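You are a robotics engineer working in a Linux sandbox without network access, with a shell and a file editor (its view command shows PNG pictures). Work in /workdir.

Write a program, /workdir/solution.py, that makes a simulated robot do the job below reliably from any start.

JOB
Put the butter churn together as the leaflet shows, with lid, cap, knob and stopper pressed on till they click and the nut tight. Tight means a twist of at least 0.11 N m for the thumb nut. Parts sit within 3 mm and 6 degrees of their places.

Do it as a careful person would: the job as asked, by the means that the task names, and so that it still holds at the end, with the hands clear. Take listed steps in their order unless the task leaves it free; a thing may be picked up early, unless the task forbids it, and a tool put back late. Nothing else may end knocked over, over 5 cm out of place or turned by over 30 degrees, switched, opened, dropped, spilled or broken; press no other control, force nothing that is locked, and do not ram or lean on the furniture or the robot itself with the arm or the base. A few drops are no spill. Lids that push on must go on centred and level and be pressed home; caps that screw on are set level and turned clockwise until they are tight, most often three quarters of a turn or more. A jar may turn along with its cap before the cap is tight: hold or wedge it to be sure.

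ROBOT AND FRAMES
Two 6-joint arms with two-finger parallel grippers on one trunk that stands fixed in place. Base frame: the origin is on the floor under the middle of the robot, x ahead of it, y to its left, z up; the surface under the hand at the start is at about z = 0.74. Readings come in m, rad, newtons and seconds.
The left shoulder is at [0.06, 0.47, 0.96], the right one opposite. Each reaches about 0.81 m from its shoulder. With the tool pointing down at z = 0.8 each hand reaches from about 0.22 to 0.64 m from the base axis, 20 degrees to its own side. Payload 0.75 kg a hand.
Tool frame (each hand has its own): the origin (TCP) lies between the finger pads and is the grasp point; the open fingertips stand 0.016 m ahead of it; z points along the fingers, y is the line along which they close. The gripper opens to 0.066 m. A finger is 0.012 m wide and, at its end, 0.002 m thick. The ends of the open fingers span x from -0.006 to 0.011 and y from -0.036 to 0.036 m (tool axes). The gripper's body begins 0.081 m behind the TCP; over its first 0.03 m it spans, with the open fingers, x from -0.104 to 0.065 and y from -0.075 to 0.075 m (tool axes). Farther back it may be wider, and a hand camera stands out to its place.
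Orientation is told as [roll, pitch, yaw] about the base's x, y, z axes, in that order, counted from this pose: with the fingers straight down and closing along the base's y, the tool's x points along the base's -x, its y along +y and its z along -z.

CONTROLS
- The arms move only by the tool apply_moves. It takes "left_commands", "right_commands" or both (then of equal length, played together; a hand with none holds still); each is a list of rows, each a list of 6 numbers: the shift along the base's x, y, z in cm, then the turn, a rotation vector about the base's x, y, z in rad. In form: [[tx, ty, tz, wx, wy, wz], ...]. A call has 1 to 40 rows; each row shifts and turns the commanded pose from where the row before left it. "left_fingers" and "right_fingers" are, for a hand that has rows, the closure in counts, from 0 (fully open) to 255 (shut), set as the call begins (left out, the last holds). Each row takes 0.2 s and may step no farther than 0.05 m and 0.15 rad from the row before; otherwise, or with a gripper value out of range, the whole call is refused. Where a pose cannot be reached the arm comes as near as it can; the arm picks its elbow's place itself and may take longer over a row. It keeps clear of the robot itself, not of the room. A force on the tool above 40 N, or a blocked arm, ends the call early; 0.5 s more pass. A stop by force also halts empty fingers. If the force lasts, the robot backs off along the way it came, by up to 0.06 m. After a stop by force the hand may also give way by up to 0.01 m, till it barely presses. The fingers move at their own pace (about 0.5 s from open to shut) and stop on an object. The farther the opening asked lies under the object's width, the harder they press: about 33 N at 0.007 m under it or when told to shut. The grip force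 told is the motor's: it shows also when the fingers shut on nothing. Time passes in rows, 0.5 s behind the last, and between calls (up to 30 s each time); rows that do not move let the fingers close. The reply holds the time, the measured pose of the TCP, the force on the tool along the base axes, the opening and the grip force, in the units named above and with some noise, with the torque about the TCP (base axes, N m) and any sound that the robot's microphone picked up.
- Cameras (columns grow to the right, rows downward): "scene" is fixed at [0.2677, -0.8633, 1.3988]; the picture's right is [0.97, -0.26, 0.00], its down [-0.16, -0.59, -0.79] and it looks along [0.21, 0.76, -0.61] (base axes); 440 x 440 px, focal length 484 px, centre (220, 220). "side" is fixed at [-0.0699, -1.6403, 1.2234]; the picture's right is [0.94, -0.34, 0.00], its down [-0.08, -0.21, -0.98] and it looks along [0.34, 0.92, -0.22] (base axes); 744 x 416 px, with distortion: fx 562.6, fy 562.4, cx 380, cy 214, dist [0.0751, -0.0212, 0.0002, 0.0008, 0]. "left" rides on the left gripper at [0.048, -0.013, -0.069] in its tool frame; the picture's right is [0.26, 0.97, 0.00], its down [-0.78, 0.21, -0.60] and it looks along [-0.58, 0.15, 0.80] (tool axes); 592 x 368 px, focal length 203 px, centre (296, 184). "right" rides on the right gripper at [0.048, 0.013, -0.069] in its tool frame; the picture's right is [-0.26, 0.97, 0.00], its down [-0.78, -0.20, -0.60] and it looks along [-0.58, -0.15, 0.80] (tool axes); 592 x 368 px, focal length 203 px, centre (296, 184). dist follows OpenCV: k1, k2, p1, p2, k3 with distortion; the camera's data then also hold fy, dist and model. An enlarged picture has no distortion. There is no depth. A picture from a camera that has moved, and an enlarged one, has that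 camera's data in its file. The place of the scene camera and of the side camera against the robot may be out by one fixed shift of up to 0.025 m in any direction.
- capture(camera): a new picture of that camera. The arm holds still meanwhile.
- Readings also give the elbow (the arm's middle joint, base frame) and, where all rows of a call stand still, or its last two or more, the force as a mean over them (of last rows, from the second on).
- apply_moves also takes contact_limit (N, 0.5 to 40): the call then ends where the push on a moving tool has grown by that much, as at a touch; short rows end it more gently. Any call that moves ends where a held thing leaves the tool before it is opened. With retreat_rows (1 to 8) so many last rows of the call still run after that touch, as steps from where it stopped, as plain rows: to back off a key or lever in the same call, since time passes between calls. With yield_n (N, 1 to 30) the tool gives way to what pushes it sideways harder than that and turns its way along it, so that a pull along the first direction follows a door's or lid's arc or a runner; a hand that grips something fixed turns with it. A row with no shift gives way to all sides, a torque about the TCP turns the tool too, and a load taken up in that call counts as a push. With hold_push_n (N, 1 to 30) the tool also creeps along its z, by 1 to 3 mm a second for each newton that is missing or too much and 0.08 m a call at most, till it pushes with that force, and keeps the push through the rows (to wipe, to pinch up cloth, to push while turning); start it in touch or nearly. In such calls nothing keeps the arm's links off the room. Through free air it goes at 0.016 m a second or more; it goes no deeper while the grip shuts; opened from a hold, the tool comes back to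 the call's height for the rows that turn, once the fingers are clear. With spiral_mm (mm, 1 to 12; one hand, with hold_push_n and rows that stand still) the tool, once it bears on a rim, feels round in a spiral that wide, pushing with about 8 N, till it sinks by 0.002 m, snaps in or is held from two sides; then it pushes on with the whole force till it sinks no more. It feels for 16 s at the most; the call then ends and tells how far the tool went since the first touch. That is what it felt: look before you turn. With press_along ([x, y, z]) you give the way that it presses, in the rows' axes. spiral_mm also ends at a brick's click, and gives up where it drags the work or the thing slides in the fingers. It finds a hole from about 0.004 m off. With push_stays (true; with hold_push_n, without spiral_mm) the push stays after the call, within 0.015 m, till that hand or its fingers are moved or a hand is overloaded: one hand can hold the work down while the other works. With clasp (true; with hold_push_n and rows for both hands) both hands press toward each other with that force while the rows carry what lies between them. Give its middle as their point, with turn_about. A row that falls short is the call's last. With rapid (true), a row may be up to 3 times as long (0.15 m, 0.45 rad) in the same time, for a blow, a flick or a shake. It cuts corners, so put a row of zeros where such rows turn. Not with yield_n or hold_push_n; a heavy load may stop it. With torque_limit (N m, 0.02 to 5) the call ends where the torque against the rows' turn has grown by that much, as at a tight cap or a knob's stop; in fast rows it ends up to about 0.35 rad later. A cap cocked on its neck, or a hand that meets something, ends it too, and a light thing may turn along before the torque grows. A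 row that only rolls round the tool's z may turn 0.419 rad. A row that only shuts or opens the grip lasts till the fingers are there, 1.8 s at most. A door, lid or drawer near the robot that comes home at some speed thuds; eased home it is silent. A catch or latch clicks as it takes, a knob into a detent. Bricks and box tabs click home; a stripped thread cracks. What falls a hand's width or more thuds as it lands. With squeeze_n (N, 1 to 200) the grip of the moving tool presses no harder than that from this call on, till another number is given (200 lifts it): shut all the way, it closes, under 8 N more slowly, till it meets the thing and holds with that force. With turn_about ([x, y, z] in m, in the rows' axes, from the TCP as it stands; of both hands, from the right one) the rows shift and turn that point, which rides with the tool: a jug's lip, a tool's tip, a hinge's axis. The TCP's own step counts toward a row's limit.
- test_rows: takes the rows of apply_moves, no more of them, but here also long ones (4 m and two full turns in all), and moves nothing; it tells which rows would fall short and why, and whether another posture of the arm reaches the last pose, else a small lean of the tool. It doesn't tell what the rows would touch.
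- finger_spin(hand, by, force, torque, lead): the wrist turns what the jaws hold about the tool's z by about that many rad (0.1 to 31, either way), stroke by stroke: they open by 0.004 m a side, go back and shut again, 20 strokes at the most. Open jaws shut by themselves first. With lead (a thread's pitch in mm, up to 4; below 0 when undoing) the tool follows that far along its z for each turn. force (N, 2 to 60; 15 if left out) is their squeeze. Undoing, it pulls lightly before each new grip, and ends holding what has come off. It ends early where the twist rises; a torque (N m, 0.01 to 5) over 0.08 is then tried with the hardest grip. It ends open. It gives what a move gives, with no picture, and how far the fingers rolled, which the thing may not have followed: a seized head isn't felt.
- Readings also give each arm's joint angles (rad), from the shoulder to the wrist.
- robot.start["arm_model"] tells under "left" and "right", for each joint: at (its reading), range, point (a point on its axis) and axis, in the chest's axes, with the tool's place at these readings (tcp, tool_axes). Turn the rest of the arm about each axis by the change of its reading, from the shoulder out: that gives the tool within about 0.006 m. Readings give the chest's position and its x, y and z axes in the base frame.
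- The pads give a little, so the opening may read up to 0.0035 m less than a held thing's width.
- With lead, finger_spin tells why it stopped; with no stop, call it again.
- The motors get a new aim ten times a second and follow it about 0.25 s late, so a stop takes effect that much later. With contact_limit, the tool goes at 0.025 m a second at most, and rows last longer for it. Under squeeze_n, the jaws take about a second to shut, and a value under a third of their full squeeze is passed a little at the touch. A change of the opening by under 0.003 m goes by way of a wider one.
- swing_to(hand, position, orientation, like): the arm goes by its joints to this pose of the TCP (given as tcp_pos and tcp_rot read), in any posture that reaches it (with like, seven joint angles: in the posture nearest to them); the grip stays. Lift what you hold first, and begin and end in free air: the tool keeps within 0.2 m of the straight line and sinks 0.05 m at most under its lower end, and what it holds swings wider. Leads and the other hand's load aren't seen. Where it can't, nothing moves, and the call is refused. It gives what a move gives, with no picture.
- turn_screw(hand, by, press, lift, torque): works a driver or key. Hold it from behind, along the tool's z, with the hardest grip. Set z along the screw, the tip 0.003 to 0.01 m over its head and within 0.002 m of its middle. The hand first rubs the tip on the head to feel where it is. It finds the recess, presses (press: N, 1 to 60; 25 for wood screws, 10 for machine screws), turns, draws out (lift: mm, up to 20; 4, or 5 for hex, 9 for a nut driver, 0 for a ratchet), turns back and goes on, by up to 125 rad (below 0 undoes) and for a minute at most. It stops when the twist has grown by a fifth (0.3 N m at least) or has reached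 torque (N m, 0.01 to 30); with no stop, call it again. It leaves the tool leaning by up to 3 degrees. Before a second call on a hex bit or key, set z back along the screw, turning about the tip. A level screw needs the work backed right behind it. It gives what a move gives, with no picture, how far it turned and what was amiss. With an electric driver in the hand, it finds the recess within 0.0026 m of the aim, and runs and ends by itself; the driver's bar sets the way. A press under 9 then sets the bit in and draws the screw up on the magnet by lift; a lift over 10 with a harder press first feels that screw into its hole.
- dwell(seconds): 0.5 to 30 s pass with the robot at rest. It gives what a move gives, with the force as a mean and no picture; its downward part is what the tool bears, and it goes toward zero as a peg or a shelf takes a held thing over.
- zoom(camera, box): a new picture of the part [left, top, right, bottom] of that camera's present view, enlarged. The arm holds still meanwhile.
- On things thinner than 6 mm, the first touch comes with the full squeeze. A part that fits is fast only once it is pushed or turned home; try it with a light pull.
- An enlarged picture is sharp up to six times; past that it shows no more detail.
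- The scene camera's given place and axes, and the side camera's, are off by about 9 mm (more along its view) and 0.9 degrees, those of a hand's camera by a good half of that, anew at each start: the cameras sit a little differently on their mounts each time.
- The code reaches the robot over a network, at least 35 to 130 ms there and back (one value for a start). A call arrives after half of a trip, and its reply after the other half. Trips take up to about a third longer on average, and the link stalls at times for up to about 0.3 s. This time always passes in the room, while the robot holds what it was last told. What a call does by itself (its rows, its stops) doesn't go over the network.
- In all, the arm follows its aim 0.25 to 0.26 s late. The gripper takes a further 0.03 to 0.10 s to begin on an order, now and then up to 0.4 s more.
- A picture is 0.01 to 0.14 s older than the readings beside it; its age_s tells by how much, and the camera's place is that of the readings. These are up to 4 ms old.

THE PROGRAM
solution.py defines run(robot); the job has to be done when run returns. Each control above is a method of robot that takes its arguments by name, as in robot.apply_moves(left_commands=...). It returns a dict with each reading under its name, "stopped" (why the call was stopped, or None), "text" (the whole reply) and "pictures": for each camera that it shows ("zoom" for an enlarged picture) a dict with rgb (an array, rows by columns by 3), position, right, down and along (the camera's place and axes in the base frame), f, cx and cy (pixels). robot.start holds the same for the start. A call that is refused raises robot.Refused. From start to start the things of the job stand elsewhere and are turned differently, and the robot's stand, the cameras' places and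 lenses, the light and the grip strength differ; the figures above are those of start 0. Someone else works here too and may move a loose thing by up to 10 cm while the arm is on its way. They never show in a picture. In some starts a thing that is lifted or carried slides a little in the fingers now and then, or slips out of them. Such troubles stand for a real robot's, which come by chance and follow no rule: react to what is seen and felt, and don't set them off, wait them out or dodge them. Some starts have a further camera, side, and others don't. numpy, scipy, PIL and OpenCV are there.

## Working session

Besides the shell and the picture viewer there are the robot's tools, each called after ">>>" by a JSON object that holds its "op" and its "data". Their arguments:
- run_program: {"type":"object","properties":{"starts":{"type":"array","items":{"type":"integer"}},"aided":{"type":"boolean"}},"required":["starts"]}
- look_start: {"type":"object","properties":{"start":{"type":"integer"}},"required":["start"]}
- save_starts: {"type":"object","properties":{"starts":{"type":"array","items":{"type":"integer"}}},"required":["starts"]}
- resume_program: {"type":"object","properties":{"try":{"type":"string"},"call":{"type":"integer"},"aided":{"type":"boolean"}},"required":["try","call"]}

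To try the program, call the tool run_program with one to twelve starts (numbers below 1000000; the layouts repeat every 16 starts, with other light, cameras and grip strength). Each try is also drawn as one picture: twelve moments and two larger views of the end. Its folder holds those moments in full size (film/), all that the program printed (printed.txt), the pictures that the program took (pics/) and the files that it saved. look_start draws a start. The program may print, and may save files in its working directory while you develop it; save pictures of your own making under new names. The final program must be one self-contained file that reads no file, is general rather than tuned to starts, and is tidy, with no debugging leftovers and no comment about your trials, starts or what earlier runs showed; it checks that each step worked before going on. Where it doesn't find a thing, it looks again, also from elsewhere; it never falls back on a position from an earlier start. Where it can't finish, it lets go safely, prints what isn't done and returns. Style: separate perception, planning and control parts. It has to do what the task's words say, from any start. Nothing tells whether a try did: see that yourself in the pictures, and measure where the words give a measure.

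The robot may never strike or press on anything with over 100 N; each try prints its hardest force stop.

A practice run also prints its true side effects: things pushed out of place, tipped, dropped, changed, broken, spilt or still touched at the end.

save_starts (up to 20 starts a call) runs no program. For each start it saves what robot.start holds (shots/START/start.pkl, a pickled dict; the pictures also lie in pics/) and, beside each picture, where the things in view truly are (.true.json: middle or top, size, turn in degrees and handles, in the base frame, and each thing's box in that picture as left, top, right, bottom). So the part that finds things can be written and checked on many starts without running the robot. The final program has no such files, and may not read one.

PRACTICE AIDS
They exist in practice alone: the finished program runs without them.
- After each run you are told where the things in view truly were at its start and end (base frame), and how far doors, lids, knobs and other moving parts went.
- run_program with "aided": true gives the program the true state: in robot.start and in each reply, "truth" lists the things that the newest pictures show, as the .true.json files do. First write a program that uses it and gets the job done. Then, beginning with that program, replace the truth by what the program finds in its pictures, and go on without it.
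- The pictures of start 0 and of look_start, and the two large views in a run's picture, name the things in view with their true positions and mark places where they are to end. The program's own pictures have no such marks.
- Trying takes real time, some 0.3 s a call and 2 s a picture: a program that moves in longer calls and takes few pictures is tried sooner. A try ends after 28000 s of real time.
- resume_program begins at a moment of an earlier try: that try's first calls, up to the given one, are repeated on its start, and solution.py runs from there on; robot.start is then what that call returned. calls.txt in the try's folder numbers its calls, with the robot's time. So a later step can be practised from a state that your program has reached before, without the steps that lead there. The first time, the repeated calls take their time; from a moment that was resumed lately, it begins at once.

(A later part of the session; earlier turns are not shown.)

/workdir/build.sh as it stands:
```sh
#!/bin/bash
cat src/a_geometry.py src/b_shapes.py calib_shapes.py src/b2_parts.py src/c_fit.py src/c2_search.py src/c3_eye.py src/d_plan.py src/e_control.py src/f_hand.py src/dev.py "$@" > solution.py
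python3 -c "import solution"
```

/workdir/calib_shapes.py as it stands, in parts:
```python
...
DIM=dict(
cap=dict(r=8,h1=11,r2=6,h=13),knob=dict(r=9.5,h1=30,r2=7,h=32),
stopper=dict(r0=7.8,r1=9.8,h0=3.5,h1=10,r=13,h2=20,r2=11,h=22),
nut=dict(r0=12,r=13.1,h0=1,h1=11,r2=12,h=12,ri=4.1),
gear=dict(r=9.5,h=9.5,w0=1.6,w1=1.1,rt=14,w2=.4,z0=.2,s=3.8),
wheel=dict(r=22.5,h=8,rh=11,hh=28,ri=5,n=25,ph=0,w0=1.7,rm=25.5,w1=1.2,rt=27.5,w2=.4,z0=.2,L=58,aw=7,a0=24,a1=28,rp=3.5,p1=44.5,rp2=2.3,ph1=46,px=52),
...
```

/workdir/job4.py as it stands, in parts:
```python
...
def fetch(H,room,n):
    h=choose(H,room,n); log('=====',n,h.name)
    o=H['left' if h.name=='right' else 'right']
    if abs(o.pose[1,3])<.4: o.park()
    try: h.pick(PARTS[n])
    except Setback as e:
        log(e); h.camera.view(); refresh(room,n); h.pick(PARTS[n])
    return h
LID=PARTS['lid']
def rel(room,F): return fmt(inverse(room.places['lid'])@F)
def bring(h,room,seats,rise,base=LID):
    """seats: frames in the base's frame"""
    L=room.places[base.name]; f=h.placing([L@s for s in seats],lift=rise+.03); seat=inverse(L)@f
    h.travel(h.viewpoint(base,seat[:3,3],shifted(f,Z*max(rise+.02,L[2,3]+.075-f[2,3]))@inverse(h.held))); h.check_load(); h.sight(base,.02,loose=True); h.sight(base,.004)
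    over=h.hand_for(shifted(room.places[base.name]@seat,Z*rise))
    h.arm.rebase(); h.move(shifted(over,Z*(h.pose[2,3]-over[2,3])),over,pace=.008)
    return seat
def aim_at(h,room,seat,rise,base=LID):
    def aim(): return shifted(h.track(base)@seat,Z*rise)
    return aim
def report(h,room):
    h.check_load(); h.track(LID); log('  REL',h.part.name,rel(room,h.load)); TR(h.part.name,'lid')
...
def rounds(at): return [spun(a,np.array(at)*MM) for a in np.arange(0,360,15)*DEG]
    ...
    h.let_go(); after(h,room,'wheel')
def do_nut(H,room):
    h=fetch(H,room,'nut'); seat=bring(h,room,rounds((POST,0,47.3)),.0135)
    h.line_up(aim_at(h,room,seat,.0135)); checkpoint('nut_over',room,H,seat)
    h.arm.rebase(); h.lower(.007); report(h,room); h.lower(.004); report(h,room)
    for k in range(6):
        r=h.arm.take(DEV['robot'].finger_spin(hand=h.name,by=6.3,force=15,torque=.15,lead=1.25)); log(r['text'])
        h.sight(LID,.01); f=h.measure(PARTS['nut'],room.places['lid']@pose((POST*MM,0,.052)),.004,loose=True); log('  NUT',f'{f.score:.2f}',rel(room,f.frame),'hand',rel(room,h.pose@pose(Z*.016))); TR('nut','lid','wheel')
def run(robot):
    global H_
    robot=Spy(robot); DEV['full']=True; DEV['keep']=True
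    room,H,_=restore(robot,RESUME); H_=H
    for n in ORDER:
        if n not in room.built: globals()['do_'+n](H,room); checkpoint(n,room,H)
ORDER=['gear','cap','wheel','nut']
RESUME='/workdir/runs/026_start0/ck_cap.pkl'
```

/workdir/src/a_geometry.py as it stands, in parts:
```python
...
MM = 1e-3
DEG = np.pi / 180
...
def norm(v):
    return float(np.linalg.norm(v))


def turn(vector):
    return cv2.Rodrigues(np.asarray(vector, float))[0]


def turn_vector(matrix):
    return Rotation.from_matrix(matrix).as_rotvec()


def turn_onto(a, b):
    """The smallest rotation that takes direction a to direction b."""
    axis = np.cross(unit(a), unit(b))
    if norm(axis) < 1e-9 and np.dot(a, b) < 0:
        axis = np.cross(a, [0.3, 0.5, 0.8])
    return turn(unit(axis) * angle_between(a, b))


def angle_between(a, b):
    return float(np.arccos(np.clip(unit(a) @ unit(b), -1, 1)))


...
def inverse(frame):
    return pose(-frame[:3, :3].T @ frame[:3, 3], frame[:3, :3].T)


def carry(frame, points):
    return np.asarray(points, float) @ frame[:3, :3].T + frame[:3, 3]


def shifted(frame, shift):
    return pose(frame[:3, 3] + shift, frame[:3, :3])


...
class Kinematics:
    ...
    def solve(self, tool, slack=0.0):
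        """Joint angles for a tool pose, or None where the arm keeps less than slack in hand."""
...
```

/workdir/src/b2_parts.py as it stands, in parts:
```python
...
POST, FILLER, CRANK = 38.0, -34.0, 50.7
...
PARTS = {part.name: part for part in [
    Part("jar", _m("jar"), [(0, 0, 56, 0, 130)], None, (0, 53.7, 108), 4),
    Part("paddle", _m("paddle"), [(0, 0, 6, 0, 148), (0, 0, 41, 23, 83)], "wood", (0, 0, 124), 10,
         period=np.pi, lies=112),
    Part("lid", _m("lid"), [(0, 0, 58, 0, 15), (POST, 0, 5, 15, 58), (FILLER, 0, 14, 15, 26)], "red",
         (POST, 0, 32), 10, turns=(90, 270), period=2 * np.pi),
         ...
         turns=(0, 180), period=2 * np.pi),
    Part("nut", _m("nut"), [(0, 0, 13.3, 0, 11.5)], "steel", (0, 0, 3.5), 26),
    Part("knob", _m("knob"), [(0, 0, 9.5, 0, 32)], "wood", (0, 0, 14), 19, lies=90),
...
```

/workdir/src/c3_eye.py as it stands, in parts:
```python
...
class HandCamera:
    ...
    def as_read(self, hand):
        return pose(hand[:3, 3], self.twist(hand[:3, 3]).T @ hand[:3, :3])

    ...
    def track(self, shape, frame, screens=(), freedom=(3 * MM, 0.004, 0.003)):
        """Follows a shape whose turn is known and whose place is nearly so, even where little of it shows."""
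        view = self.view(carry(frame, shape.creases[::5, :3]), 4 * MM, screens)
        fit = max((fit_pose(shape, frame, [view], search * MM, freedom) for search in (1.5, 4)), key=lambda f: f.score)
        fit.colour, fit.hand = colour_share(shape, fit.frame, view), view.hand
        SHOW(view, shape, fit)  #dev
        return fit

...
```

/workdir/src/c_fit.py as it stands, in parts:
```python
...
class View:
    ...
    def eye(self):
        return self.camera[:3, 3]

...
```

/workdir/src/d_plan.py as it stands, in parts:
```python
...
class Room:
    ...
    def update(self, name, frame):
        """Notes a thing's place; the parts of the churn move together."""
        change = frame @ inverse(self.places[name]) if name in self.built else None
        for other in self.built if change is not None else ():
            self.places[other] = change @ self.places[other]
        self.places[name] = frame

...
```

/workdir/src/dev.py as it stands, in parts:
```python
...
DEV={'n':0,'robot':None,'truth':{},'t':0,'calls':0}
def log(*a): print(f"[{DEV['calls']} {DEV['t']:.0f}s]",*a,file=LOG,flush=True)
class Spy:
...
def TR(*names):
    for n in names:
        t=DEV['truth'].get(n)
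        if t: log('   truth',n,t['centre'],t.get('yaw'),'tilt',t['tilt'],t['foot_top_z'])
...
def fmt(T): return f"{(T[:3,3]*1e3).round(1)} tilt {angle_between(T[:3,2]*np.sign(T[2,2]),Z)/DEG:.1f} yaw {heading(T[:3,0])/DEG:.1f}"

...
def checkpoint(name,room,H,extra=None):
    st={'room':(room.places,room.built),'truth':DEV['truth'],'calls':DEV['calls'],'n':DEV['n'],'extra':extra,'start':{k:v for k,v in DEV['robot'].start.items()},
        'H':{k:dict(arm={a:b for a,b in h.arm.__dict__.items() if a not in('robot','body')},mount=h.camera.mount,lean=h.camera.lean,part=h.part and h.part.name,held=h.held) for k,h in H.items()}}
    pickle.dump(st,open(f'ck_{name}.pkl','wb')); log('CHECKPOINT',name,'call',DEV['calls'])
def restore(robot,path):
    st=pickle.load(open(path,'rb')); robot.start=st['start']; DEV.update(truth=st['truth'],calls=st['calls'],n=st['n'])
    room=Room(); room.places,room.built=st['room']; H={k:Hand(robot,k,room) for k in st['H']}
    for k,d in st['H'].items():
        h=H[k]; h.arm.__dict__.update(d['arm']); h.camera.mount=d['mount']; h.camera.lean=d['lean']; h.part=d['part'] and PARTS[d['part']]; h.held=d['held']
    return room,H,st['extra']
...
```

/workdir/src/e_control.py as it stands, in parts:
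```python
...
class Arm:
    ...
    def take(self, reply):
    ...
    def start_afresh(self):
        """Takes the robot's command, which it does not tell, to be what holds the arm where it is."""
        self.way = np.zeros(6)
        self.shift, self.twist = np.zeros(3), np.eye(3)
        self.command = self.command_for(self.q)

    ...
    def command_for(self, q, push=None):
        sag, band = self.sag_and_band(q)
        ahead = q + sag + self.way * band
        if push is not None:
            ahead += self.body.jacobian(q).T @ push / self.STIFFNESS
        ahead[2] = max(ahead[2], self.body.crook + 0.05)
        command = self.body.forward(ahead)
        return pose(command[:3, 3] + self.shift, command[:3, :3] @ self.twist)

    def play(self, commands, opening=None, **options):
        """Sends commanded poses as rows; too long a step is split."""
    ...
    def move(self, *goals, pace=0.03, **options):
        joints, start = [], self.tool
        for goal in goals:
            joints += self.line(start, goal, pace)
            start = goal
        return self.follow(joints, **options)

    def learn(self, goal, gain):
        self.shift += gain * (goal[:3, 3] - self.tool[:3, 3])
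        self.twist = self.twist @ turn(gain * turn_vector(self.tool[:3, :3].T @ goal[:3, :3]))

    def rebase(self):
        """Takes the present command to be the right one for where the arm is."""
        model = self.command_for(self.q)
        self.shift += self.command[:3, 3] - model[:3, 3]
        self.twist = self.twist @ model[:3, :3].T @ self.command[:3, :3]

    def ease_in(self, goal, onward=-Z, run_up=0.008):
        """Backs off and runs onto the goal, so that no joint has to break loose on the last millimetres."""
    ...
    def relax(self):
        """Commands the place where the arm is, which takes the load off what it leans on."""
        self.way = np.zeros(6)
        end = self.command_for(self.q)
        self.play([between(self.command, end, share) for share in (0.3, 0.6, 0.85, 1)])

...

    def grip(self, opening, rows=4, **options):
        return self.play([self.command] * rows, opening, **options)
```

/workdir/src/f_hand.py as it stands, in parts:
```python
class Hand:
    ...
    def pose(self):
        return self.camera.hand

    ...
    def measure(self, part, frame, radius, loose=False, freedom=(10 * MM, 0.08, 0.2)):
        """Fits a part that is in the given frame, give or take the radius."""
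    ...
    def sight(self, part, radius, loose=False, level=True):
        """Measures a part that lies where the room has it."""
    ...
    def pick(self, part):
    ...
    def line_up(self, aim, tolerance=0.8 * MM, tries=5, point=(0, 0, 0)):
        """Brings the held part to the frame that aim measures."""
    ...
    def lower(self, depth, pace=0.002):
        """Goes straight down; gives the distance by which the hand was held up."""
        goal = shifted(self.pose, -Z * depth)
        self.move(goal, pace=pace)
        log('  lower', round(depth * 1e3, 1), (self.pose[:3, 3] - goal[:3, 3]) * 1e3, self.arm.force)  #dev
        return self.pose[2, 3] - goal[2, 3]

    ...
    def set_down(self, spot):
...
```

```bash
cd /workdir; grep -n -A22 "finger_spin" runs/027_start0/full.txt | head -120; tail -60 runs/027_start0/log.txt | cut -c1-260
```

```text
832:## 289 finger_spin
833-time: 417.5
834-left_tcp_pos: [0.2996, 0.4705, 1.0202]
835-left_tcp_rot: [0.032, -0.052, 0.0]
836-left_contact_force: [-0.4, -1.1, -0.4]
837-left_mean force: [0.05, 0.19, 0.14]
838-left_moment: [0.04, 0.01, 0.01]
839-left_grip_width: 0.0174
840-left_grip_force: 0.1
841-left_joint angles: [0.024, -0.421, 0.0, 2.121, -0.033, 1.391, 0.028]
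842-left_elbow: [-0.0069, 0.4704, 1.2593]
843-right_tcp_pos: [0.2387, -0.0082, 0.9336]
844-right_tcp_rot: [0.014, 0.366, -1.871]
845-right_contact_force: [-2.1, 2.9, 3.0]
846-right_mean force: [-1.77, 3.7, 3.52]
847-right_moment: [-0.25, 0.14, 0.06]
848-right_grip_width: 0.0069
849-right_grip_force: 26.4
850-right_joint angles: [1.196, 0.295, 0.0, 1.649, 0.019, 0.831, 3.058]
851-right_elbow: [0.1117, -0.3368, 1.2293]
852-chest position: [0.0, -0.0, 0.96]
853-chest axes: [[1.0, 0.0, 0.0001], [0.0, 1.0, 0.0], [-0.0001, 0.0, 1.0]]
854-fingers rolled: 2.443
--
861:## 292 finger_spin
862-time: 440.8
863-left_tcp_pos: [0.2996, 0.4704, 1.0202]
864-left_tcp_rot: [0.032, -0.052, -0.002]
865-left_contact_force: [0.0, 0.5, 0.0]
866-left_moment: [0.0, 0.01, -0.04]
867-left_grip_width: 0.0174
868-left_grip_force: 0.1
869-left_joint angles: [0.024, -0.421, 0.0, 2.121, -0.033, 1.391, 0.028]
870-left_elbow: [-0.0069, 0.4704, 1.2593]
871-right_tcp_pos: [0.2327, -0.0065, 0.9326]
872-right_tcp_rot: [-0.063, 0.366, -1.934]
873-right_contact_force: [0.4, 9.5, 3.1]
874-right_moment: [-0.34, 0.05, 0.05]
875-right_grip_width: 0.0068
876-right_grip_force: 29.5
877-right_joint angles: [1.185, 0.297, 0.0, 1.653, 0.098, 0.829, 3.054]
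878-right_elbow: [0.1126, -0.3368, 1.2316]
879-chest position: [0.0001, -0.0, 0.96]
880-chest axes: [[1.0, 0.0, 0.0], [0.0, 1.0, 0.0], [0.0, 0.0, 1.0]]
881-fingers rolled: 0.052
882-strokes: 3
883-stopped: the arm has no room for the strokes
--
888:## 295 finger_spin
889-time: 471.8
890-left_tcp_pos: [0.2996, 0.4705, 1.0202]
891-left_tcp_rot: [0.032, -0.052, -0.002]
892-left_contact_force: [0.3, 1.2, -0.3]
893-left_moment: [0.0, -0.01, 0.0]
894-left_grip_width: 0.0174
895-left_grip_force: 0.1
896-left_joint angles: [0.024, -0.421, 0.0, 2.121, -0.033, 1.391, 0.028]
897-left_elbow: [-0.0069, 0.4704, 1.2593]
898-right_tcp_pos: [0.2354, -0.0087, 0.9307]
899-right_tcp_rot: [-0.131, 0.365, -2.011]
900-right_contact_force: [-4.1, 0.6, 0.5]
901-right_moment: [0.29, -0.32, 0.02]
902-right_grip_width: 0.007
903-right_grip_force: 19.7
904-right_joint angles: [1.159, 0.295, 0.0, 1.667, 0.166, 0.819, 3.053]
905-right_elbow: [0.1174, -0.3383, 1.2308]
906-chest position: [0.0, -0.0, 0.96]
907-chest axes: [[1.0, 0.0, 0.0001], [0.0, 1.0, 0.0], [-0.0001, 0.0, 1.0]]
908-fingers rolled: 0.052
909-strokes: 3
910-stopped: the arm has no room for the strokes
--
915:## 298 finger_spin
916-time: 501.8
917-left_tcp_pos: [0.2996, 0.4705, 1.0202]
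918-left_tcp_rot: [0.032, -0.052, -0.002]
919-left_contact_force: [-0.4, -0.1, -0.3]
920-left_mean force: [-0.14, -0.22, -0.02]
921-left_moment: [0.0, -0.01, 0.01]
922-left_grip_width: 0.0174
923-left_grip_force: 0.0
924-left_joint angles: [0.024, -0.421, 0.0, 2.121, -0.033, 1.391, 0.028]
925-left_elbow: [-0.0069, 0.4704, 1.2593]
926-right_tcp_pos: [0.2373, -0.0112, 0.9304]
927-right_tcp_rot: [0.195, 0.323, -1.11]
928-right_contact_force: [0.9, 1.2, 1.1]
929-right_mean force: [0.78, 2.02, 1.66]
930-right_moment: [-0.36, 0.1, 0.05]
931-right_grip_width: 0.0
932-right_grip_force: 21.4
933-right_joint angles: [1.155, 0.295, 0.0, 1.665, 0.155, 0.829, 2.213]
934-right_elbow: [0.1174, -0.3383, 1.2308]
935-chest position: [0.0001, -0.0, 0.96]
936-chest axes: [[1.0, 0.0, 0.0], [0.0, 1.0, 0.0], [0.0, 0.0, 1.0]]
937-fingers rolled: 0.0
stopped: the arm has no room for the strokes
[293 441s] sight lid 0.27 0.84 [269.7 -18.5 873. ] tilt 10.8 yaw -174.9 v124
[294 441s]   NUT 0.38 [39.7  1.9 53.8] tilt 4.6 yaw -0.1 hand [ 41.  -20.7  38.1] tilt 27.1 yaw -111.0
[294 441s]    truth nut [0.258, -0.041, 0.882] -109.0 tilt 180 [0.876, 0.888]
[294 441s]    truth lid [0.268, -0.016, 0.891] 145.0 tilt 0 [0.862, 0.92]
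[294 441s]    truth wheel [0.252, 0.009, 0.901] 11.0 tilt 0 [0.878, 0.924]
[295 472s]   > finger_spin ['fingers rolled: 0.052', 'strokes: 3', 'stopped: the arm has no room for the strokes'] 
[295 472s] time: 471.8
left_tcp_pos: [0.2996, 0.4705, 1.0202]
left_tcp_rot: [0.032, -0.052, -0.002]
left_contact_force: [0.3, 1.2, -0.3]
left_moment: [0.0, -0.01, 0.0]
left_grip_width: 0.0174
left_grip_force: 0.1
left_joint angles: [0.024, -0.421, 0.0, 2.121, -0.033, 1.391, 0.028]
left_elbow: [-0.0069, 0.4704, 1.2593]
right_tcp_pos: [0.2354, -0.0087, 0.9307]
right_tcp_rot: [-0.131, 0.365, -2.011]
right_contact_force: [-4.1, 0.6, 0.5]
right_moment: [0.29, -0.32, 0.02]
right_grip_width: 0.007
right_grip_force: 19.7
right_joint angles: [1.159, 0.295, 0.0, 1.667, 0.166, 0.819, 3.053]
right_elbow: [0.1174, -0.3383, 1.2308]
chest position: [0.0, -0.0, 0.96]
chest axes: [[1.0, 0.0, 0.0001], [0.0, 1.0, 0.0], [-0.0001, 0.0, 1.0]]
fingers rolled: 0.052
strokes: 3
stopped: the arm has no room for the strokes
[296 472s] sight lid 0.29 0.88 [273.6 -16.2 866.4] tilt 7.3 yaw 178.6 v126
[297 472s]   NUT 0.47 [35.7  3.  52.5] tilt 5.4 yaw 0.0 hand [42.  -9.9 46.4] tilt 26.7 yaw -111.3
[297 472s]    truth nut [0.261, -0.042, 0.883] -110.0 tilt 179 [0.877, 0.889]
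[297 472s]    truth lid [0.271, -0.017, 0.892] 145.0 tilt 1 [0.862, 0.922]
[297 472s]    truth wheel [0.255, 0.008, 0.902] 10.0 tilt 1 [0.879, 0.926]
[298 502s]   > finger_spin ['fingers rolled: 0.0', 'strokes: 0', 'stopped: the grip shut on nothing'] 
[298 502s] time: 501.8
left_tcp_pos: [0.2996, 0.4705, 1.0202]
left_tcp_rot: [0.032, -0.052, -0.002]
left_contact_force: [-0.4, -0.1, -0.3]
left_mean force: [-0.14, -0.22, -0.02]
left_moment: [0.0, -0.01, 0.01]
left_grip_width: 0.0174
left_grip_force: 0.0
left_joint angles: [0.024, -0.421, 0.0, 2.121, -0.033, 1.391, 0.028]
left_elbow: [-0.0069, 0.4704, 1.2593]
right_tcp_pos: [0.2373, -0.0112, 0.9304]
right_tcp_rot: [0.195, 0.323, -1.11]
right_contact_force: [0.9, 1.2, 1.1]
right_mean force: [0.78, 2.02, 1.66]
right_moment: [-0.36, 0.1, 0.05]
right_grip_width: 0.0
right_grip_force: 21.4
right_joint angles: [1.155, 0.295, 0.0, 1.665, 0.155, 0.829, 2.213]
right_elbow: [0.1174, -0.3383, 1.2308]
chest position: [0.0001, -0.0, 0.96]
chest axes: [[1.0, 0.0, 0.0], [0.0, 1.0, 0.0], [0.0, 0.0, 1.0]]
fingers rolled: 0.0
strokes: 0
stopped: the grip shut on nothing
[299 502s] sight lid 0.33 0.22 [274.8 -14.2 877.6] tilt 20.3 yaw 173.2 v128
```

View /workdir/start0/pics/000_scene.png

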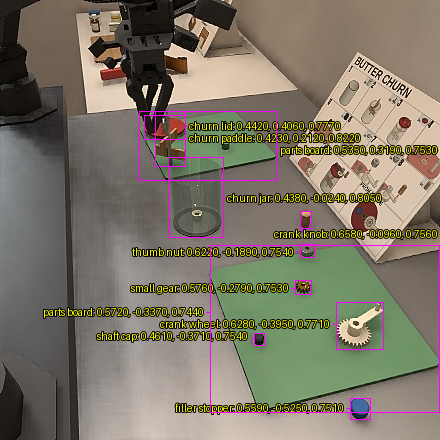

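```bash
cd /workdir; cat >> calib_shapes.py <<'E'
DIM['nut'].update(r0=12.5,r=13.5,h0=1,h1=11,r2=12.5,h=12,ri=4.35)
DIM['gear'].update(r=9.33,h=9.5,rt=13.8)
E
sed -i 's/Part("nut", _m("nut"), \[(0, 0, 13.3, 0, 11.5)\]/Part("nut", _m("nut"), [(0, 0, 13.5, 0, 12)]/' src/b2_parts.py
python3 - <<'E'
s=open('/workdir/job4.py').read()
i=s.index('def do_nut'); 
s=s[:i]+'''def do_nut(H,room):
    h=fetch(H,room,'nut')
    if angle_between(h.held[:3,2],-Z)>5*DEG:
        h.set_down((.3,.25*h.side)); h.pick(PARTS['nut'])
    L=room.places['lid']
    def roll(s):
        q=h.body.solve(h.camera.as_read(L@s@inverse(h.held)),.02)
        return 9 if q is None else abs(q[5]+1.0)
    seats=sorted(rounds((POST,0,47.3)),key=roll)[:1]
    seat=bring(h,room,seats,.0135)
    h.line_up(aim_at(h,room,seat,.0135),.6*MM); checkpoint('nut_over',room,H,seat)
    h.arm.rebase(); h.lower(.007); report(h,room); h.lower(.004); report(h,room); log('q',h.arm.q)
    checkpoint('nut_on',room,H,seat)
    room.places['nut']=h.load; h.part=None
    for k in range(4):
        r=h.arm.take(DEV['robot'].finger_spin(hand=h.name,by=12,force=15,torque=.15,lead=1.25)); log('q',h.arm.q,h.arm.moment,h.arm.force,h.arm.width)
        h.sight(LID,.01); f=h.measure(PARTS['nut'],room.places['lid']@pose((POST*MM,0,.050)),.004,loose=True); log('  NUT',f'{f.score:.2f}',rel(room,f.frame),'hand',rel(room,h.pose@pose(Z*.016))); TR('nut','lid','wheel')
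        if r['stopped']: break
'''+s[s.index('def run(robot)'):]
s=s.replace("026_start0/ck_cap.pkl","027_start0/ck_wheel.pkl")
open('/workdir/job5.py','w').write(s)
E
./build.sh job5.py; grep -n "fingers rolled" -A4 runs/027_start0/full.txt | head -8
```

```text
854:fingers rolled: 2.443
855-strokes: 2
856-stopped: the grip shut on nothing
857-## 290 zoom
858-1.77 times; it has an f, cx and cy of its own
--
881:fingers rolled: 0.052
882-strokes: 3
```

>>> {"op": "resume_program", "data": {"try": "027_start0", "call": 251, "aided": true}}

```text
start 0: the program ran to its end; ended at 460 s after 58 calls; force stops 0; side effects: churn nut is still touched; picture: runs/028_start0/film.png
truly, at the start (base frame, m): churn jar middle [0.438, -0.024, 0.805], turned 177.0 degrees; churn paddle middle [0.423, 0.212, 0.822], turned 142.0 degrees; small gear middle [0.576, -0.279, 0.753], turned -115.0 degrees; crank wheel middle [0.628, -0.395, 0.771], turned 19.0 degrees; churn lid middle [0.442, 0.406, 0.777], turned -101.0 degrees; shaft cap middle [0.461, -0.371, 0.754], turned 146.0 degrees; thumb nut middle [0.622, -0.189, 0.754], turned 154.0 degrees; crank knob middle [0.658, -0.096, 0.756], turned -125.0 degrees; filler stopper middle [0.559, -0.525, 0.751], turned -61.0 degrees; parts board middle [0.535, 0.319, 0.753], turned -84.0 degrees; parts board middle [0.572, -0.337, 0.744], turned -90.0 degrees
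truly, at the end (base frame, m): churn jar middle [0.288, -0.003, 0.805], turned 137.0 degrees; churn paddle middle [0.288, -0.003, 0.822], turned 123.0 degrees; small gear middle [0.288, -0.002, 0.883], turned 33.0 degrees; crank wheel middle [0.262, 0.007, 0.901], turned 39.0 degrees; churn lid middle [0.288, -0.003, 0.891], turned 179.0 degrees; shaft cap middle [0.288, -0.003, 0.895], turned 178.0 degrees; thumb nut middle [0.25, -0.002, 0.921], turned -111.0 degrees; crank knob middle [0.658, -0.096, 0.756], turned -125.0 degrees; filler stopper middle [0.559, -0.525, 0.751], turned -61.0 degrees; parts board middle [0.535, 0.319, 0.753], turned -84.0 degrees
```

```bash
cd /workdir; cut -c1-230 runs/028_start0/log.txt | grep -v "  miss\|viewpoint"
```

```text
[251 344s] ===== nut right
[254 350s] sight nut 0.80 0.86 [ 622.2 -192.6  749.9] tilt 1.3 yaw 154.0 v104
[257 352s] sight nut 0.77 0.83 [ 622.  -192.1  750.1] tilt 0.8 yaw 154.0 v105
[259 355s] sight nut 0.76 0.84 [ 622.3 -191.8  749.8] tilt 0.1 yaw 154.0 v106
[261 357s] sight nut 0.76 0.83 [ 622.6 -192.   750. ] tilt 0.1 yaw 154.0 v107
[263 360s] sight nut 0.78 0.82 [ 622.2 -191.9  750.2] tilt 0.4 yaw 154.0 v108
[265 362s]   gripped 0.0252 32.7 [ 5.2  0.4 20.3] tilt 20.4 yaw 46.7
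[268 365s]   load 0.77 0.91 [ 4.7 -0.2 21.4] tilt 19.4 yaw 46.5 0.0252 v109
[270 372s]   load 0.79 0.84 [ 4.8 -0.2 21.5] tilt 19.4 yaw 46.4 0.0252 v110
[272 377s]   lower 8.0 [-1.1 -0.1  3. ] [-7.9 -7.7 14.1]
[278 389s] sight nut 0.81 1.00 [ 301.1 -252.2  741.9] tilt 0.8 yaw 14.9 v111
[281 391s] sight nut 0.73 1.00 [ 301.6 -253.1  741.2] tilt 1.1 yaw 14.9 v112
[283 394s] sight nut 0.67 0.92 [ 301.  -253.4  741.6] tilt 0.8 yaw 14.9 v113
[285 397s]   gripped 0.026 33.1 [-1.  -0.1 19.9] tilt 1.1 yaw -164.8
[288 399s]   load 0.72 0.91 [-0.4 -0.1 19.7] tilt 0.3 yaw -164.9 0.026 v114
[290 405s]   load 0.77 0.89 [-0.4 -0.1 19.7] tilt 0.1 yaw -164.9 0.026 v115
[291 405s] sight lid 0.76 0.99 [286.2  -2.1 863.9] tilt 0.6 yaw -179.2 v116
[292 405s] sight lid 0.75 0.99 [287.1  -1.9 864.4] tilt 0.1 yaw -179.1 v117
[294 409s] track lid 0.75 0.96 n218 [287.5  -2.2 864.8] tilt 0.0 yaw -179.2 v118
[294 409s]   line up [-1.37  1.26 -0.05] [ 0.   -0.03 -0.  ]
[296 412s] track lid 0.77 1.00 n218 [287.3  -2.  864.7] tilt 0.0 yaw -179.2 v119
[296 412s]   line up [0.23 0.97 0.52] [ 0.13 -0.11 -0.  ]
[298 414s] track lid 0.76 1.00 n217 [287.4  -2.  864.8] tilt 0.0 yaw -179.3 v120
[298 414s]   line up [-0.24  0.88  0.92] [ 0.05  0.05 -0.  ]
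[300 416s] track lid 0.78 1.00 n219 [287.5  -2.1 864.6] tilt 0.0 yaw -179.2 v121
[300 416s]   line up [ 0.74 -0.09 -0.21] [0.12 0.02 0.  ]
[300 416s] CHECKPOINT nut_over call 300
[301 418s]   lower 7.0 [-1.94  0.19  0.59] [ 2.4  4.6 10.1]
[302 418s]   load 0.81 0.71 [-0.3 -0.1 19.7] tilt 0.2 yaw -164.9 0.026 v122
[303 418s] track lid 0.76 1.00 n219 [287.2  -2.1 864.4] tilt 0.1 yaw -179.3 v123
[303 418s]   REL nut [38.  -0.1 54.4] tilt 0.1 yaw -74.4
[303 418s]    truth nut [0.251, -0.003, 0.922] 106.0 tilt 0 [0.916, 0.928]
[303 418s]    truth lid [0.289, -0.003, 0.891] 180.0 tilt 0 [0.862, 0.92]
[304 420s]   lower 4.0 [-0.9   0.06  4.  ] [ 2.6  1.8 12.9]
[305 420s]   load 0.80 0.71 [-0.4 -0.1 19.7] tilt 0.2 yaw -165.0 0.026 v124
[306 420s] track lid 0.76 1.00 n218 [287.2  -2.1 864.3] tilt 0.1 yaw -179.3 v125
[306 420s]   REL nut [38.  -0.2 54.4] tilt 0.1 yaw -74.3
[306 420s]    truth nut [0.251, -0.003, 0.922] 106.0 tilt 0 [0.916, 0.928]
[306 420s]    truth lid [0.289, -0.003, 0.891] 180.0 tilt 0 [0.862, 0.92]
[306 420s] q [ 1.17  0.54  1.19  0.05  1.4  -0.96]
[306 420s] CHECKPOINT nut_on call 306
[307 459s]   > finger_spin ['fingers rolled: 3.718', 'strokes: 5', 'stopped: the arm has no room for the strokes'] 
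[307 459s] q [1.16 0.55 1.16 0.08 1.44 3.06] [-0.23  0.07  0.06] [0.  6.3 2.1] 0.0252
[308 459s] sight lid 0.70 1.00 [286.8  -2.  865.3] tilt 0.8 yaw -179.7 v126
[309 459s]   NUT 0.80 [37.7 -0.3 54.2] tilt 0.2 yaw 0.0 hand [38.   0.5 64. ] tilt 2.5 yaw -110.1
[309 459s]    truth nut [0.25, -0.002, 0.921] -111.0 tilt 0 [0.915, 0.927]
[309 459s]    truth lid [0.288, -0.003, 0.891] 179.0 tilt 0 [0.862, 0.92]
[309 459s]    truth wheel [0.262, 0.007, 0.901] 39.0 tilt 0 [0.878, 0.924]
[309 459s] CHECKPOINT nut call 309
```

```bash
cd /workdir; python3 - <<'E'
s=open('src/e_control.py').read()
s=s.replace("return pose(command[:3, 3] + self.shift, command[:3, :3] @ self.twist)","return pose(command[:3, 3] + self.shift, self.twist @ command[:3, :3])")
s=s.replace("self.twist = self.twist @ turn(gain * turn_vector(self.tool[:3, :3].T @ goal[:3, :3]))","self.twist = turn(gain * turn_vector(goal[:3, :3] @ self.tool[:3, :3].T)) @ self.twist")
s=s.replace("self.twist = self.twist @ model[:3, :3].T @ self.command[:3, :3]","self.twist = self.command[:3, :3] @ model[:3, :3].T @ self.twist")
s=s.replace('''    def grip(self, opening''','''    def roll(self, angle, step=0.14, sink=0.0, **options):
        """Turns the wrist alone; sink is how far the tool goes along its fingers meanwhile."""
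        count = int(abs(angle) / step) + 1
        self.way[5] = np.sign(angle)
        places = [self.q + np.eye(6)[5] * angle * k / count for k in range(count + 1)]
        models = [self.command_for(q) for q in places]
        shift = self.command[:3, 3] - models[0][:3, 3]
        twist = self.command[:3, :3] @ models[0][:3, :3].T
        return self.play([pose(model[:3, 3] + shift + self.tool[:3, 2] * sink * k / count, twist @ model[:3, :3])
                          for k, model in enumerate(models)][1:], **options)

    def grip(self, opening''')
open('src/e_control.py','w').write(s)
E
cat > job6.py <<'E'

LID=PARTS['lid']; NUT=PARTS['nut']
def rel(room,F): return fmt(inverse(room.places['lid'])@F)
def run(robot):
    robot=Spy(robot); DEV['full']=True
    room,H,seat=restore(robot,'/workdir/runs/028_start0/ck_nut_on.pkl'); h=H['right']; a=h.arm
    room.places['nut']=h.load; h.part=None; a.rebase(); z=.0544
    def look():
        nonlocal z
        h.track(LID); f=h.measure(NUT,room.places['lid']@pose((POST*MM,0,z)),.003); room.places['nut']=f.frame
        z=(inverse(room.places['lid'])@f.frame)[2,3]
        log('  NUT',f'{f.score:.2f}',rel(room,f.frame),'hand',rel(room,h.pose@pose(Z*.016))); TR('nut','lid')
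    for k in range(7):
        a.grip(.036,3); 
        if k==0: h.move(shifted(h.pose,Z*.001)); a.rebase()
        a.roll(-2.85-a.q[5]); look()
        for _ in range(3):
            goal=pose(carry(room.places['lid'],(POST*MM,0,z+.0195)),turn_onto(h.pose[:3,2],-Z)@h.pose[:3,:3])
            miss=(h.pose[:3,3]-goal[:3,3]); log('  miss',miss*1e3)
            if norm(miss[:2])<.001 and abs(miss[2])<.0012: break
            h.ease_in(goal); h.track(LID)
        checkpoint(f'stroke{k}',room,H,z)
        a.grip(0,6,squeeze_n=15); log('grip',a.width,a.reply['right_grip_force'],a.moment,a.force)
        for j in range(6):
            r=a.roll(.95,sink=.0002,torque_limit=.1); log('  roll',a.q[5].round(3),a.moment,a.force,a.width)
            if r['stopped']: look(); return
        look()
E
./build.sh job6.py
```

```text
(no output)
```

>>> {"op": "resume_program", "data": {"try": "028_start0", "call": 306, "aided": true}}

```text
start 0: the program crashed; ended at 629 s after 127 calls; force stops 0; side effects: none; picture: runs/029_start0/film.png
truly, at the start (base frame, m): churn jar middle [0.438, -0.024, 0.805], turned 177.0 degrees; churn paddle middle [0.423, 0.212, 0.822], turned 142.0 degrees; small gear middle [0.576, -0.279, 0.753], turned -115.0 degrees; crank wheel middle [0.628, -0.395, 0.771], turned 19.0 degrees; churn lid middle [0.442, 0.406, 0.777], turned -101.0 degrees; shaft cap middle [0.461, -0.371, 0.754], turned 146.0 degrees; thumb nut middle [0.622, -0.189, 0.754], turned 154.0 degrees; crank knob middle [0.658, -0.096, 0.756], turned -125.0 degrees; filler stopper middle [0.559, -0.525, 0.751], turned -61.0 degrees; parts board middle [0.535, 0.319, 0.753], turned -84.0 degrees; parts board middle [0.572, -0.337, 0.744], turned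 -90.0 degrees
truly, at the end (base frame, m): churn jar middle [0.279, -0.007, 0.805], turned 150.0 degrees; churn paddle middle [0.278, -0.007, 0.822], turned -87.0 degrees; small gear middle [0.278, -0.007, 0.883], turned 178.0 degrees; crank wheel middle [0.228, -0.01, 0.901], turned 159.0 degrees; churn lid middle [0.279, -0.007, 0.891], turned -168.0 degrees; shaft cap middle [0.278, -0.007, 0.895], turned -32.0 degrees; thumb nut middle [0.241, -0.015, 0.915], turned 119.0 degrees; crank knob middle [0.658, -0.096, 0.756], turned -125.0 degrees; filler stopper middle [0.559, -0.525, 0.751], turned -61.0 degrees; parts board middle [0.535, 0.319, 0.753], turned -84.0 degrees
Traceback (most recent call last):
  File "solution.py", line 1508, in run
    if r['stopped']: look(); return
                     ~~~~^^
  File "solution.py", line 1492, in look
    h.track(LID); f=h.measure(NUT,room.places['lid']@pose((POST*MM,0,z)),.003); room.places['nut']=f.frame
    ~~~~~~~^^^^^
  File "solution.py", line 1297, in track
    raise Setback(f"the {part.name} is not where it was")
<run_path>.Setback: the lid is not where it was
```

```bash
cd /workdir; cut -c1-170 runs/029_start0/log.txt | grep -v "track lid\|CHECKP" | awk '!/roll/ || ++n%3==0 || n>28' | tail -90
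```

```text
[311 427s]   NUT 0.76 [38.   0.1 54.4] tilt 0.2 yaw -0.0 hand [40.8 -3.6 47. ] tilt 0.8 yaw -130.8
[311 427s]    truth nut [0.251, -0.003, 0.922] 108.0 tilt 0 [0.916, 0.928]
[311 427s]    truth lid [0.289, -0.003, 0.891] 180.0 tilt 0 [0.862, 0.92]
[311 427s]   miss [ -2.49   3.52 -10.92]
[313 429s]   miss [ 0.19  0.93 -0.09]
[314 432s] grip 0.0264 12.8 [ 0.13 -0.09  0.01] [-0.34 -2.3   4.07]
[317 438s]   roll -0.019 [-0.15 -0.09  0.05] [-3.1 -5.5  2.8] 0.0263
[320 444s]   roll 2.834 [-0.31  0.1   0.03] [4.1 9.1 7.9] 0.025
[322 444s]   NUT 0.75 [37.9 -0.4 53.5] tilt 0.4 yaw 0.0 hand [37.7 -1.7 54.2] tilt 1.2 yaw -97.2
[322 444s]    truth nut [0.251, -0.002, 0.921] 151.0 tilt 0 [0.915, 0.927]
[322 444s]    truth lid [0.289, -0.003, 0.891] 179.0 tilt 0 [0.862, 0.92]
[327 455s]   NUT 0.74 [37.4 -0.3 53.9] tilt 0.7 yaw -0.0 hand [38.9 -1.2 50.5] tilt 1.1 yaw -131.4
[327 455s]    truth nut [0.251, -0.002, 0.921] 151.0 tilt 0 [0.915, 0.927]
[327 455s]    truth lid [0.289, -0.003, 0.891] 179.0 tilt 0 [0.862, 0.92]
[327 455s]   miss [-0.47  1.1  -6.92]
[329 458s]   miss [1.   0.85 0.74]
[331 460s]   miss [-0.02  0.85  1.21]
[334 464s] grip 0.025 12.2 [ 0.23 -0.06  0.01] [-1.17 -4.39  2.57]
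[337 470s]   roll 0.005 [ 0.13 -0.05  0.05] [ -5.7 -10.8  -0.1] 0.025
[340 476s]   roll 2.85 [-0.16  0.08  0.07] [3.  5.3 7.4] 0.025
[342 476s]   NUT 0.78 [37.9 -0.2 52.6] tilt 0.1 yaw 0.0 hand [37.8 -1.2 54.1] tilt 1.1 yaw -97.7
[342 476s]    truth nut [0.251, -0.002, 0.92] -172.0 tilt 0 [0.914, 0.926]
[342 476s]    truth lid [0.289, -0.003, 0.891] 179.0 tilt 0 [0.862, 0.92]
[347 488s]   NUT 0.75 [37.6 -0.3 52.8] tilt 0.5 yaw -0.0 hand [38.5 -1.  49.4] tilt 1.1 yaw -131.1
[347 488s]    truth nut [0.251, -0.002, 0.92] -172.0 tilt 0 [0.914, 0.926]
[347 488s]    truth lid [0.289, -0.003, 0.891] 179.0 tilt 0 [0.862, 0.92]
[347 488s]   miss [-0.19  1.22 -6.89]
[349 490s]   miss [0.83 0.46 3.72]
[351 492s]   miss [1.09 0.97 1.18]
[354 497s] grip 0.0255 12.6 [ 0.04  0.   -0.02] [ 0.16 -1.17  4.75]
[357 503s]   roll -0.0 [ 0.39 -0.07  0.04] [-3.1 -9.   0.1] 0.0247
[360 509s]   roll 2.847 [-0.21  0.12  0.07] [4.4 7.5 9.2] 0.0247
[362 509s]   NUT 0.80 [37.8 -0.4 51.5] tilt 0.0 yaw -0.0 hand [37.8 -1.1 54.2] tilt 1.1 yaw -97.5
[362 509s]    truth nut [0.251, -0.002, 0.919] -135.0 tilt 0 [0.913, 0.925]
[362 509s]    truth lid [0.289, -0.003, 0.891] 179.0 tilt 0 [0.862, 0.92]
[367 520s]   NUT 0.76 [37.6 -0.3 51.7] tilt 0.2 yaw -0.0 hand [39.2 -1.1 47.8] tilt 1.1 yaw -130.9
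[367 520s]    truth nut [0.251, -0.002, 0.919] -135.0 tilt 0 [0.913, 0.925]
[367 520s]    truth lid [0.289, -0.003, 0.891] 179.0 tilt 0 [0.862, 0.92]
[367 520s]   miss [-0.89  1.25 -7.39]
[369 522s]   miss [0.61 1.21 3.01]
[371 524s]   miss [-0.94  0.02 -1.09]
[372 527s] grip 0.0255 12.3 [-0.02 -0.01  0.  ] [ 0.3  -1.35  4.53]
[375 533s]   roll 0.003 [ 0.31 -0.01  0.04] [ -3.1 -10.1  -0.2] 0.025
[378 539s]   roll 2.849 [-0.35  0.15  0.08] [ 5.8 11.  10.5] 0.025
[380 539s]   NUT 0.76 [37.9 -0.4 50.3] tilt 0.1 yaw 0.0 hand [38.   0.2 52.5] tilt 1.1 yaw -97.4
[380 539s]    truth nut [0.25, -0.002, 0.918] -99.0 tilt 0 [0.912, 0.924]
[380 539s]    truth lid [0.288, -0.003, 0.891] 179.0 tilt 0 [0.862, 0.92]
[385 550s]   NUT 0.77 [37.6 -0.2 50.4] tilt 0.2 yaw -0.0 hand [39.9 -0.6 47. ] tilt 1.3 yaw -130.6
[385 550s]    truth nut [0.25, -0.002, 0.918] -99.0 tilt 0 [0.912, 0.924]
[385 550s]    truth lid [0.288, -0.003, 0.891] 179.0 tilt 0 [0.862, 0.92]
[385 550s]   miss [-1.56  0.87 -7.01]
[387 552s]   miss [0.65 1.26 2.73]
[389 554s]   miss [-0.07  1.22  0.1 ]
[392 560s] grip 0.025 12.8 [-0.13  0.03 -0.03] [1.04 1.54 6.83]
[395 566s]   roll 0.002 [ 0.32 -0.1   0.01] [ -5.4 -14.2  -0.5] 0.025
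[397 570s]   roll 1.89 [-0.16  0.11  0.06] [2.4 3.6 6.5] 0.025
[398 572s]   roll 2.845 [ 0.09 -0.08  0.09] [0.8 0.8 7.1] 0.025
[400 572s]   NUT 0.76 [37.9 -0.2 49.4] tilt 0.3 yaw 0.0 hand [37.8 -0.9 52.4] tilt 1.1 yaw -97.1
[400 572s]    truth nut [0.25, -0.002, 0.917] -63.0 tilt 0 [0.911, 0.923]
[400 572s]    truth lid [0.288, -0.003, 0.891] 179.0 tilt 0 [0.862, 0.92]
[405 583s]   NUT 0.75 [37.8 -0.1 49.4] tilt 0.1 yaw -0.0 hand [38.8  0.4 44.5] tilt 1.2 yaw -130.9
[405 583s]    truth nut [0.25, -0.002, 0.917] -63.0 tilt 0 [0.911, 0.923]
[405 583s]    truth lid [0.288, -0.003, 0.891] 179.0 tilt 0 [0.862, 0.92]
[405 583s]   miss [-0.48 -0.16 -8.46]
[407 585s]   miss [0.36 1.23 1.51]
[409 587s]   miss [-0.16  0.07  0.13]
[410 590s] grip 0.0253 13.1 [-0.14  0.09  0.04] [1.43 1.48 6.78]
[411 592s]   roll -1.898 [0.18 0.01 0.05] [ -3.3 -11.1   1.4] 0.0253
[412 594s]   roll -0.946 [0.26 0.   0.08] [-2.1 -7.2  1.2] 0.0253
[413 596s]   roll 0.007 [ 0.36 -0.01  0.06] [ -6.  -15.4  -0.5] 0.0253
[414 598s]   roll 0.946 [0.18 0.06 0.03] [-1.  -5.8  1.5] 0.0253
[415 600s]   roll 1.899 [-0.18  0.13  0.08] [2.6 4.6 9.4] 0.0253
[416 602s]   roll 2.85 [-0.22  0.1   0.05] [4.5 6.3 9.8] 0.0253
[418 602s]   NUT 0.76 [37.9 -0.1 48.3] tilt 0.4 yaw 0.0 hand [37.8 -0.2 51.1] tilt 1.0 yaw -97.2
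[418 602s]    truth nut [0.25, -0.002, 0.915] -27.0 tilt 0 [0.909, 0.921]
[418 602s]    truth lid [0.288, -0.003, 0.891] 179.0 tilt 0 [0.862, 0.92]
[423 612s]   NUT 0.76 [37.6 -0.  48.2] tilt 0.2 yaw -0.0 hand [36.5 -1.6 46.1] tilt 0.6 yaw -131.2
[423 612s]    truth nut [0.25, -0.002, 0.915] -27.0 tilt 0 [0.909, 0.921]
[423 612s]    truth lid [0.288, -0.003, 0.891] 179.0 tilt 0 [0.862, 0.92]
[423 612s]   miss [ 1.68  1.69 -5.62]
[425 615s]   miss [0.31 0.93 0.93]
[426 617s] grip 0.0253 12.8 [0.01 0.05 0.03] [ 0.84 -0.68  5.02]
[427 619s]   roll -1.887 [0.16 0.02 0.  ] [2.  0.5 6.9] 0.0253
[428 621s]   roll -0.936 [ 0.37 -0.04  0.02] [ -4.1 -14.8  -0.6] 0.0253
[429 623s]   roll 0.012 [0.   0.03 0.04] [-3.6 -9.7  0.9] 0.0253
[430 625s]   roll 0.954 [ 0.41 -0.14  0.18] [ -6.9 -16.2   0.9] 0.0253
[431 628s]   roll 1.898 [-0.27 -0.02  0.18] [ 2.6 12.7  7.4] 0.0215
[432 629s]   > apply_moves ['stopped in row 7 (right hand): the held thing left the tool; the commanded pose is now the measured one'] 
[432 629s]   roll 2.603 [-0.26  0.    0.02] [-0.5 -1.7 -1.5] 0.0001
```

```bash
cd /workdir; grep CHECKP runs/029_start0/log.txt | tail -1; cat > job6.py <<'E'

LID=PARTS['lid']; NUT=PARTS['nut']
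def rel(room,F): return fmt(inverse(room.places['lid'])@F)
def run(robot):
    robot=Spy(robot); DEV['full']=True
    room,H,z=restore(robot,'/workdir/runs/029_start0/ck_stroke6.pkl'); h=H['right']; a=h.arm
    def look():
        nonlocal z
        h.sight(LID,.01); f=h.measure(NUT,room.places['lid']@pose((POST*MM,0,z)),.003); room.places['nut']=f.frame
        z=(inverse(room.places['lid'])@f.frame)[2,3]
        log('  NUT',f'{f.score:.2f}',rel(room,f.frame),'hand',rel(room,h.pose@pose(Z*.016))); TR('nut','lid','wheel')
    a.relax(); look()
    r=a.take(robot.finger_spin(hand='right',by=5.5,force=15,torque=.15,lead=1.25)); log('q',a.q,a.moment,a.force,a.width); look()
    a.start_afresh(); a.grip(.036,3); look()
    a.roll(-1.5); look()
    for _ in range(4):
        goal=pose(carry(room.places['lid'],(POST*MM,0,z+.0195)),turn_onto(h.pose[:3,2],-Z)@h.pose[:3,:3])
        miss=(h.pose[:3,3]-goal[:3,3]); log('  miss',miss*1e3)
        if norm(miss[:2])<.001 and abs(miss[2])<.0012: break
        h.ease_in(goal); h.track(LID)
    a.relax(); a.grip(0,6,squeeze_n=200); log('grip',a.width,a.reply['right_grip_force'],a.moment,a.force); look()
    for j in range(12):
        r=a.roll(.012 if j<8 else .03); log('  roll',a.q[5].round(3),a.body.solve(a.command)[5].round(3),a.moment,a.width)
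        if j%4==3: look()
E
./build.sh job6.py
```

```text
[425 615s] CHECKPOINT stroke6 call 425
```

>>> {"op": "resume_program", "data": {"try": "029_start0", "call": 425, "aided": true}}

```text
start 0: the program crashed; ended at 637 s after 5 calls; force stops 0; side effects: none; picture: runs/030_start0/film.png
truly, at the start (base frame, m): churn jar middle [0.438, -0.024, 0.805], turned 177.0 degrees; churn paddle middle [0.423, 0.212, 0.822], turned 142.0 degrees; small gear middle [0.576, -0.279, 0.753], turned -115.0 degrees; crank wheel middle [0.628, -0.395, 0.771], turned 19.0 degrees; churn lid middle [0.442, 0.406, 0.777], turned -101.0 degrees; shaft cap middle [0.461, -0.371, 0.754], turned 146.0 degrees; thumb nut middle [0.622, -0.189, 0.754], turned 154.0 degrees; crank knob middle [0.658, -0.096, 0.756], turned -125.0 degrees; filler stopper middle [0.559, -0.525, 0.751], turned -61.0 degrees; parts board middle [0.535, 0.319, 0.753], turned -84.0 degrees; parts board middle [0.572, -0.337, 0.744], turned -90.0 degrees
truly, at the end (base frame, m): churn jar middle [0.255, -0.043, 0.805], turned 49.0 degrees; churn paddle middle [0.255, -0.043, 0.822], turned 130.0 degrees; small gear middle [0.255, -0.043, 0.883], turned 36.0 degrees; crank wheel middle [0.258, 0.009, 0.901], turned 75.0 degrees; churn lid middle [0.255, -0.043, 0.891], turned 91.0 degrees; shaft cap middle [0.255, -0.043, 0.895], turned -175.0 degrees; thumb nut middle [0.254, -0.005, 0.915], turned 31.0 degrees; crank knob middle [0.658, -0.096, 0.756], turned -125.0 degrees; filler stopper middle [0.559, -0.525, 0.751], turned -61.0 degrees; parts board middle [0.535, 0.319, 0.753], turned -84.0 degrees
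Traceback (most recent call last):
  File "solution.py", line 1495, in run
    r=a.take(robot.finger_spin(hand='right',by=5.5,force=15,torque=.15,lead=1.25)); log('q',a.q,a.moment,a.force,a.width); look()
                                                                                                                           ~~~~^^
  File "solution.py", line 1491, in look
    h.sight(LID,.01); f=h.measure(NUT,room.places['lid']@pose((POST*MM,0,z)),.003); room.places['nut']=f.frame
    ~~~~~~~^^^^^^^^^
  File "solution.py", line 1317, in sight
    raise Setback(f"the {part.name} is not where it was")
<run_path>.Setback: the lid is not where it was
```

```bash
cd /workdir; cut -c1-200 runs/030_start0/log.txt | grep -v "track lid\|CHECKP\|sight lid"
```

```text
[428 618s]   NUT 0.76 [37.8  0.1 48.3] tilt 0.2 yaw 0.0 hand [36.6 -0.6 52.3] tilt 0.5 yaw -131.7
[428 618s]    truth nut [0.249, -0.002, 0.915] -27.0 tilt 0 [0.909, 0.921]
[428 618s]    truth lid [0.287, -0.002, 0.891] 180.0 tilt 0 [0.862, 0.92]
[428 618s]    truth wheel [0.234, 0.0, 0.901] 169.0 tilt 0 [0.878, 0.924]
[429 637s]   > finger_spin ['fingers rolled: 5.498', 'strokes: 3'] 
[429 637s] q [1.17 0.56 1.19 0.05 1.39 2.45] [-0.39  0.07  0.07] [1.4  3.61 1.54] 0.039
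```

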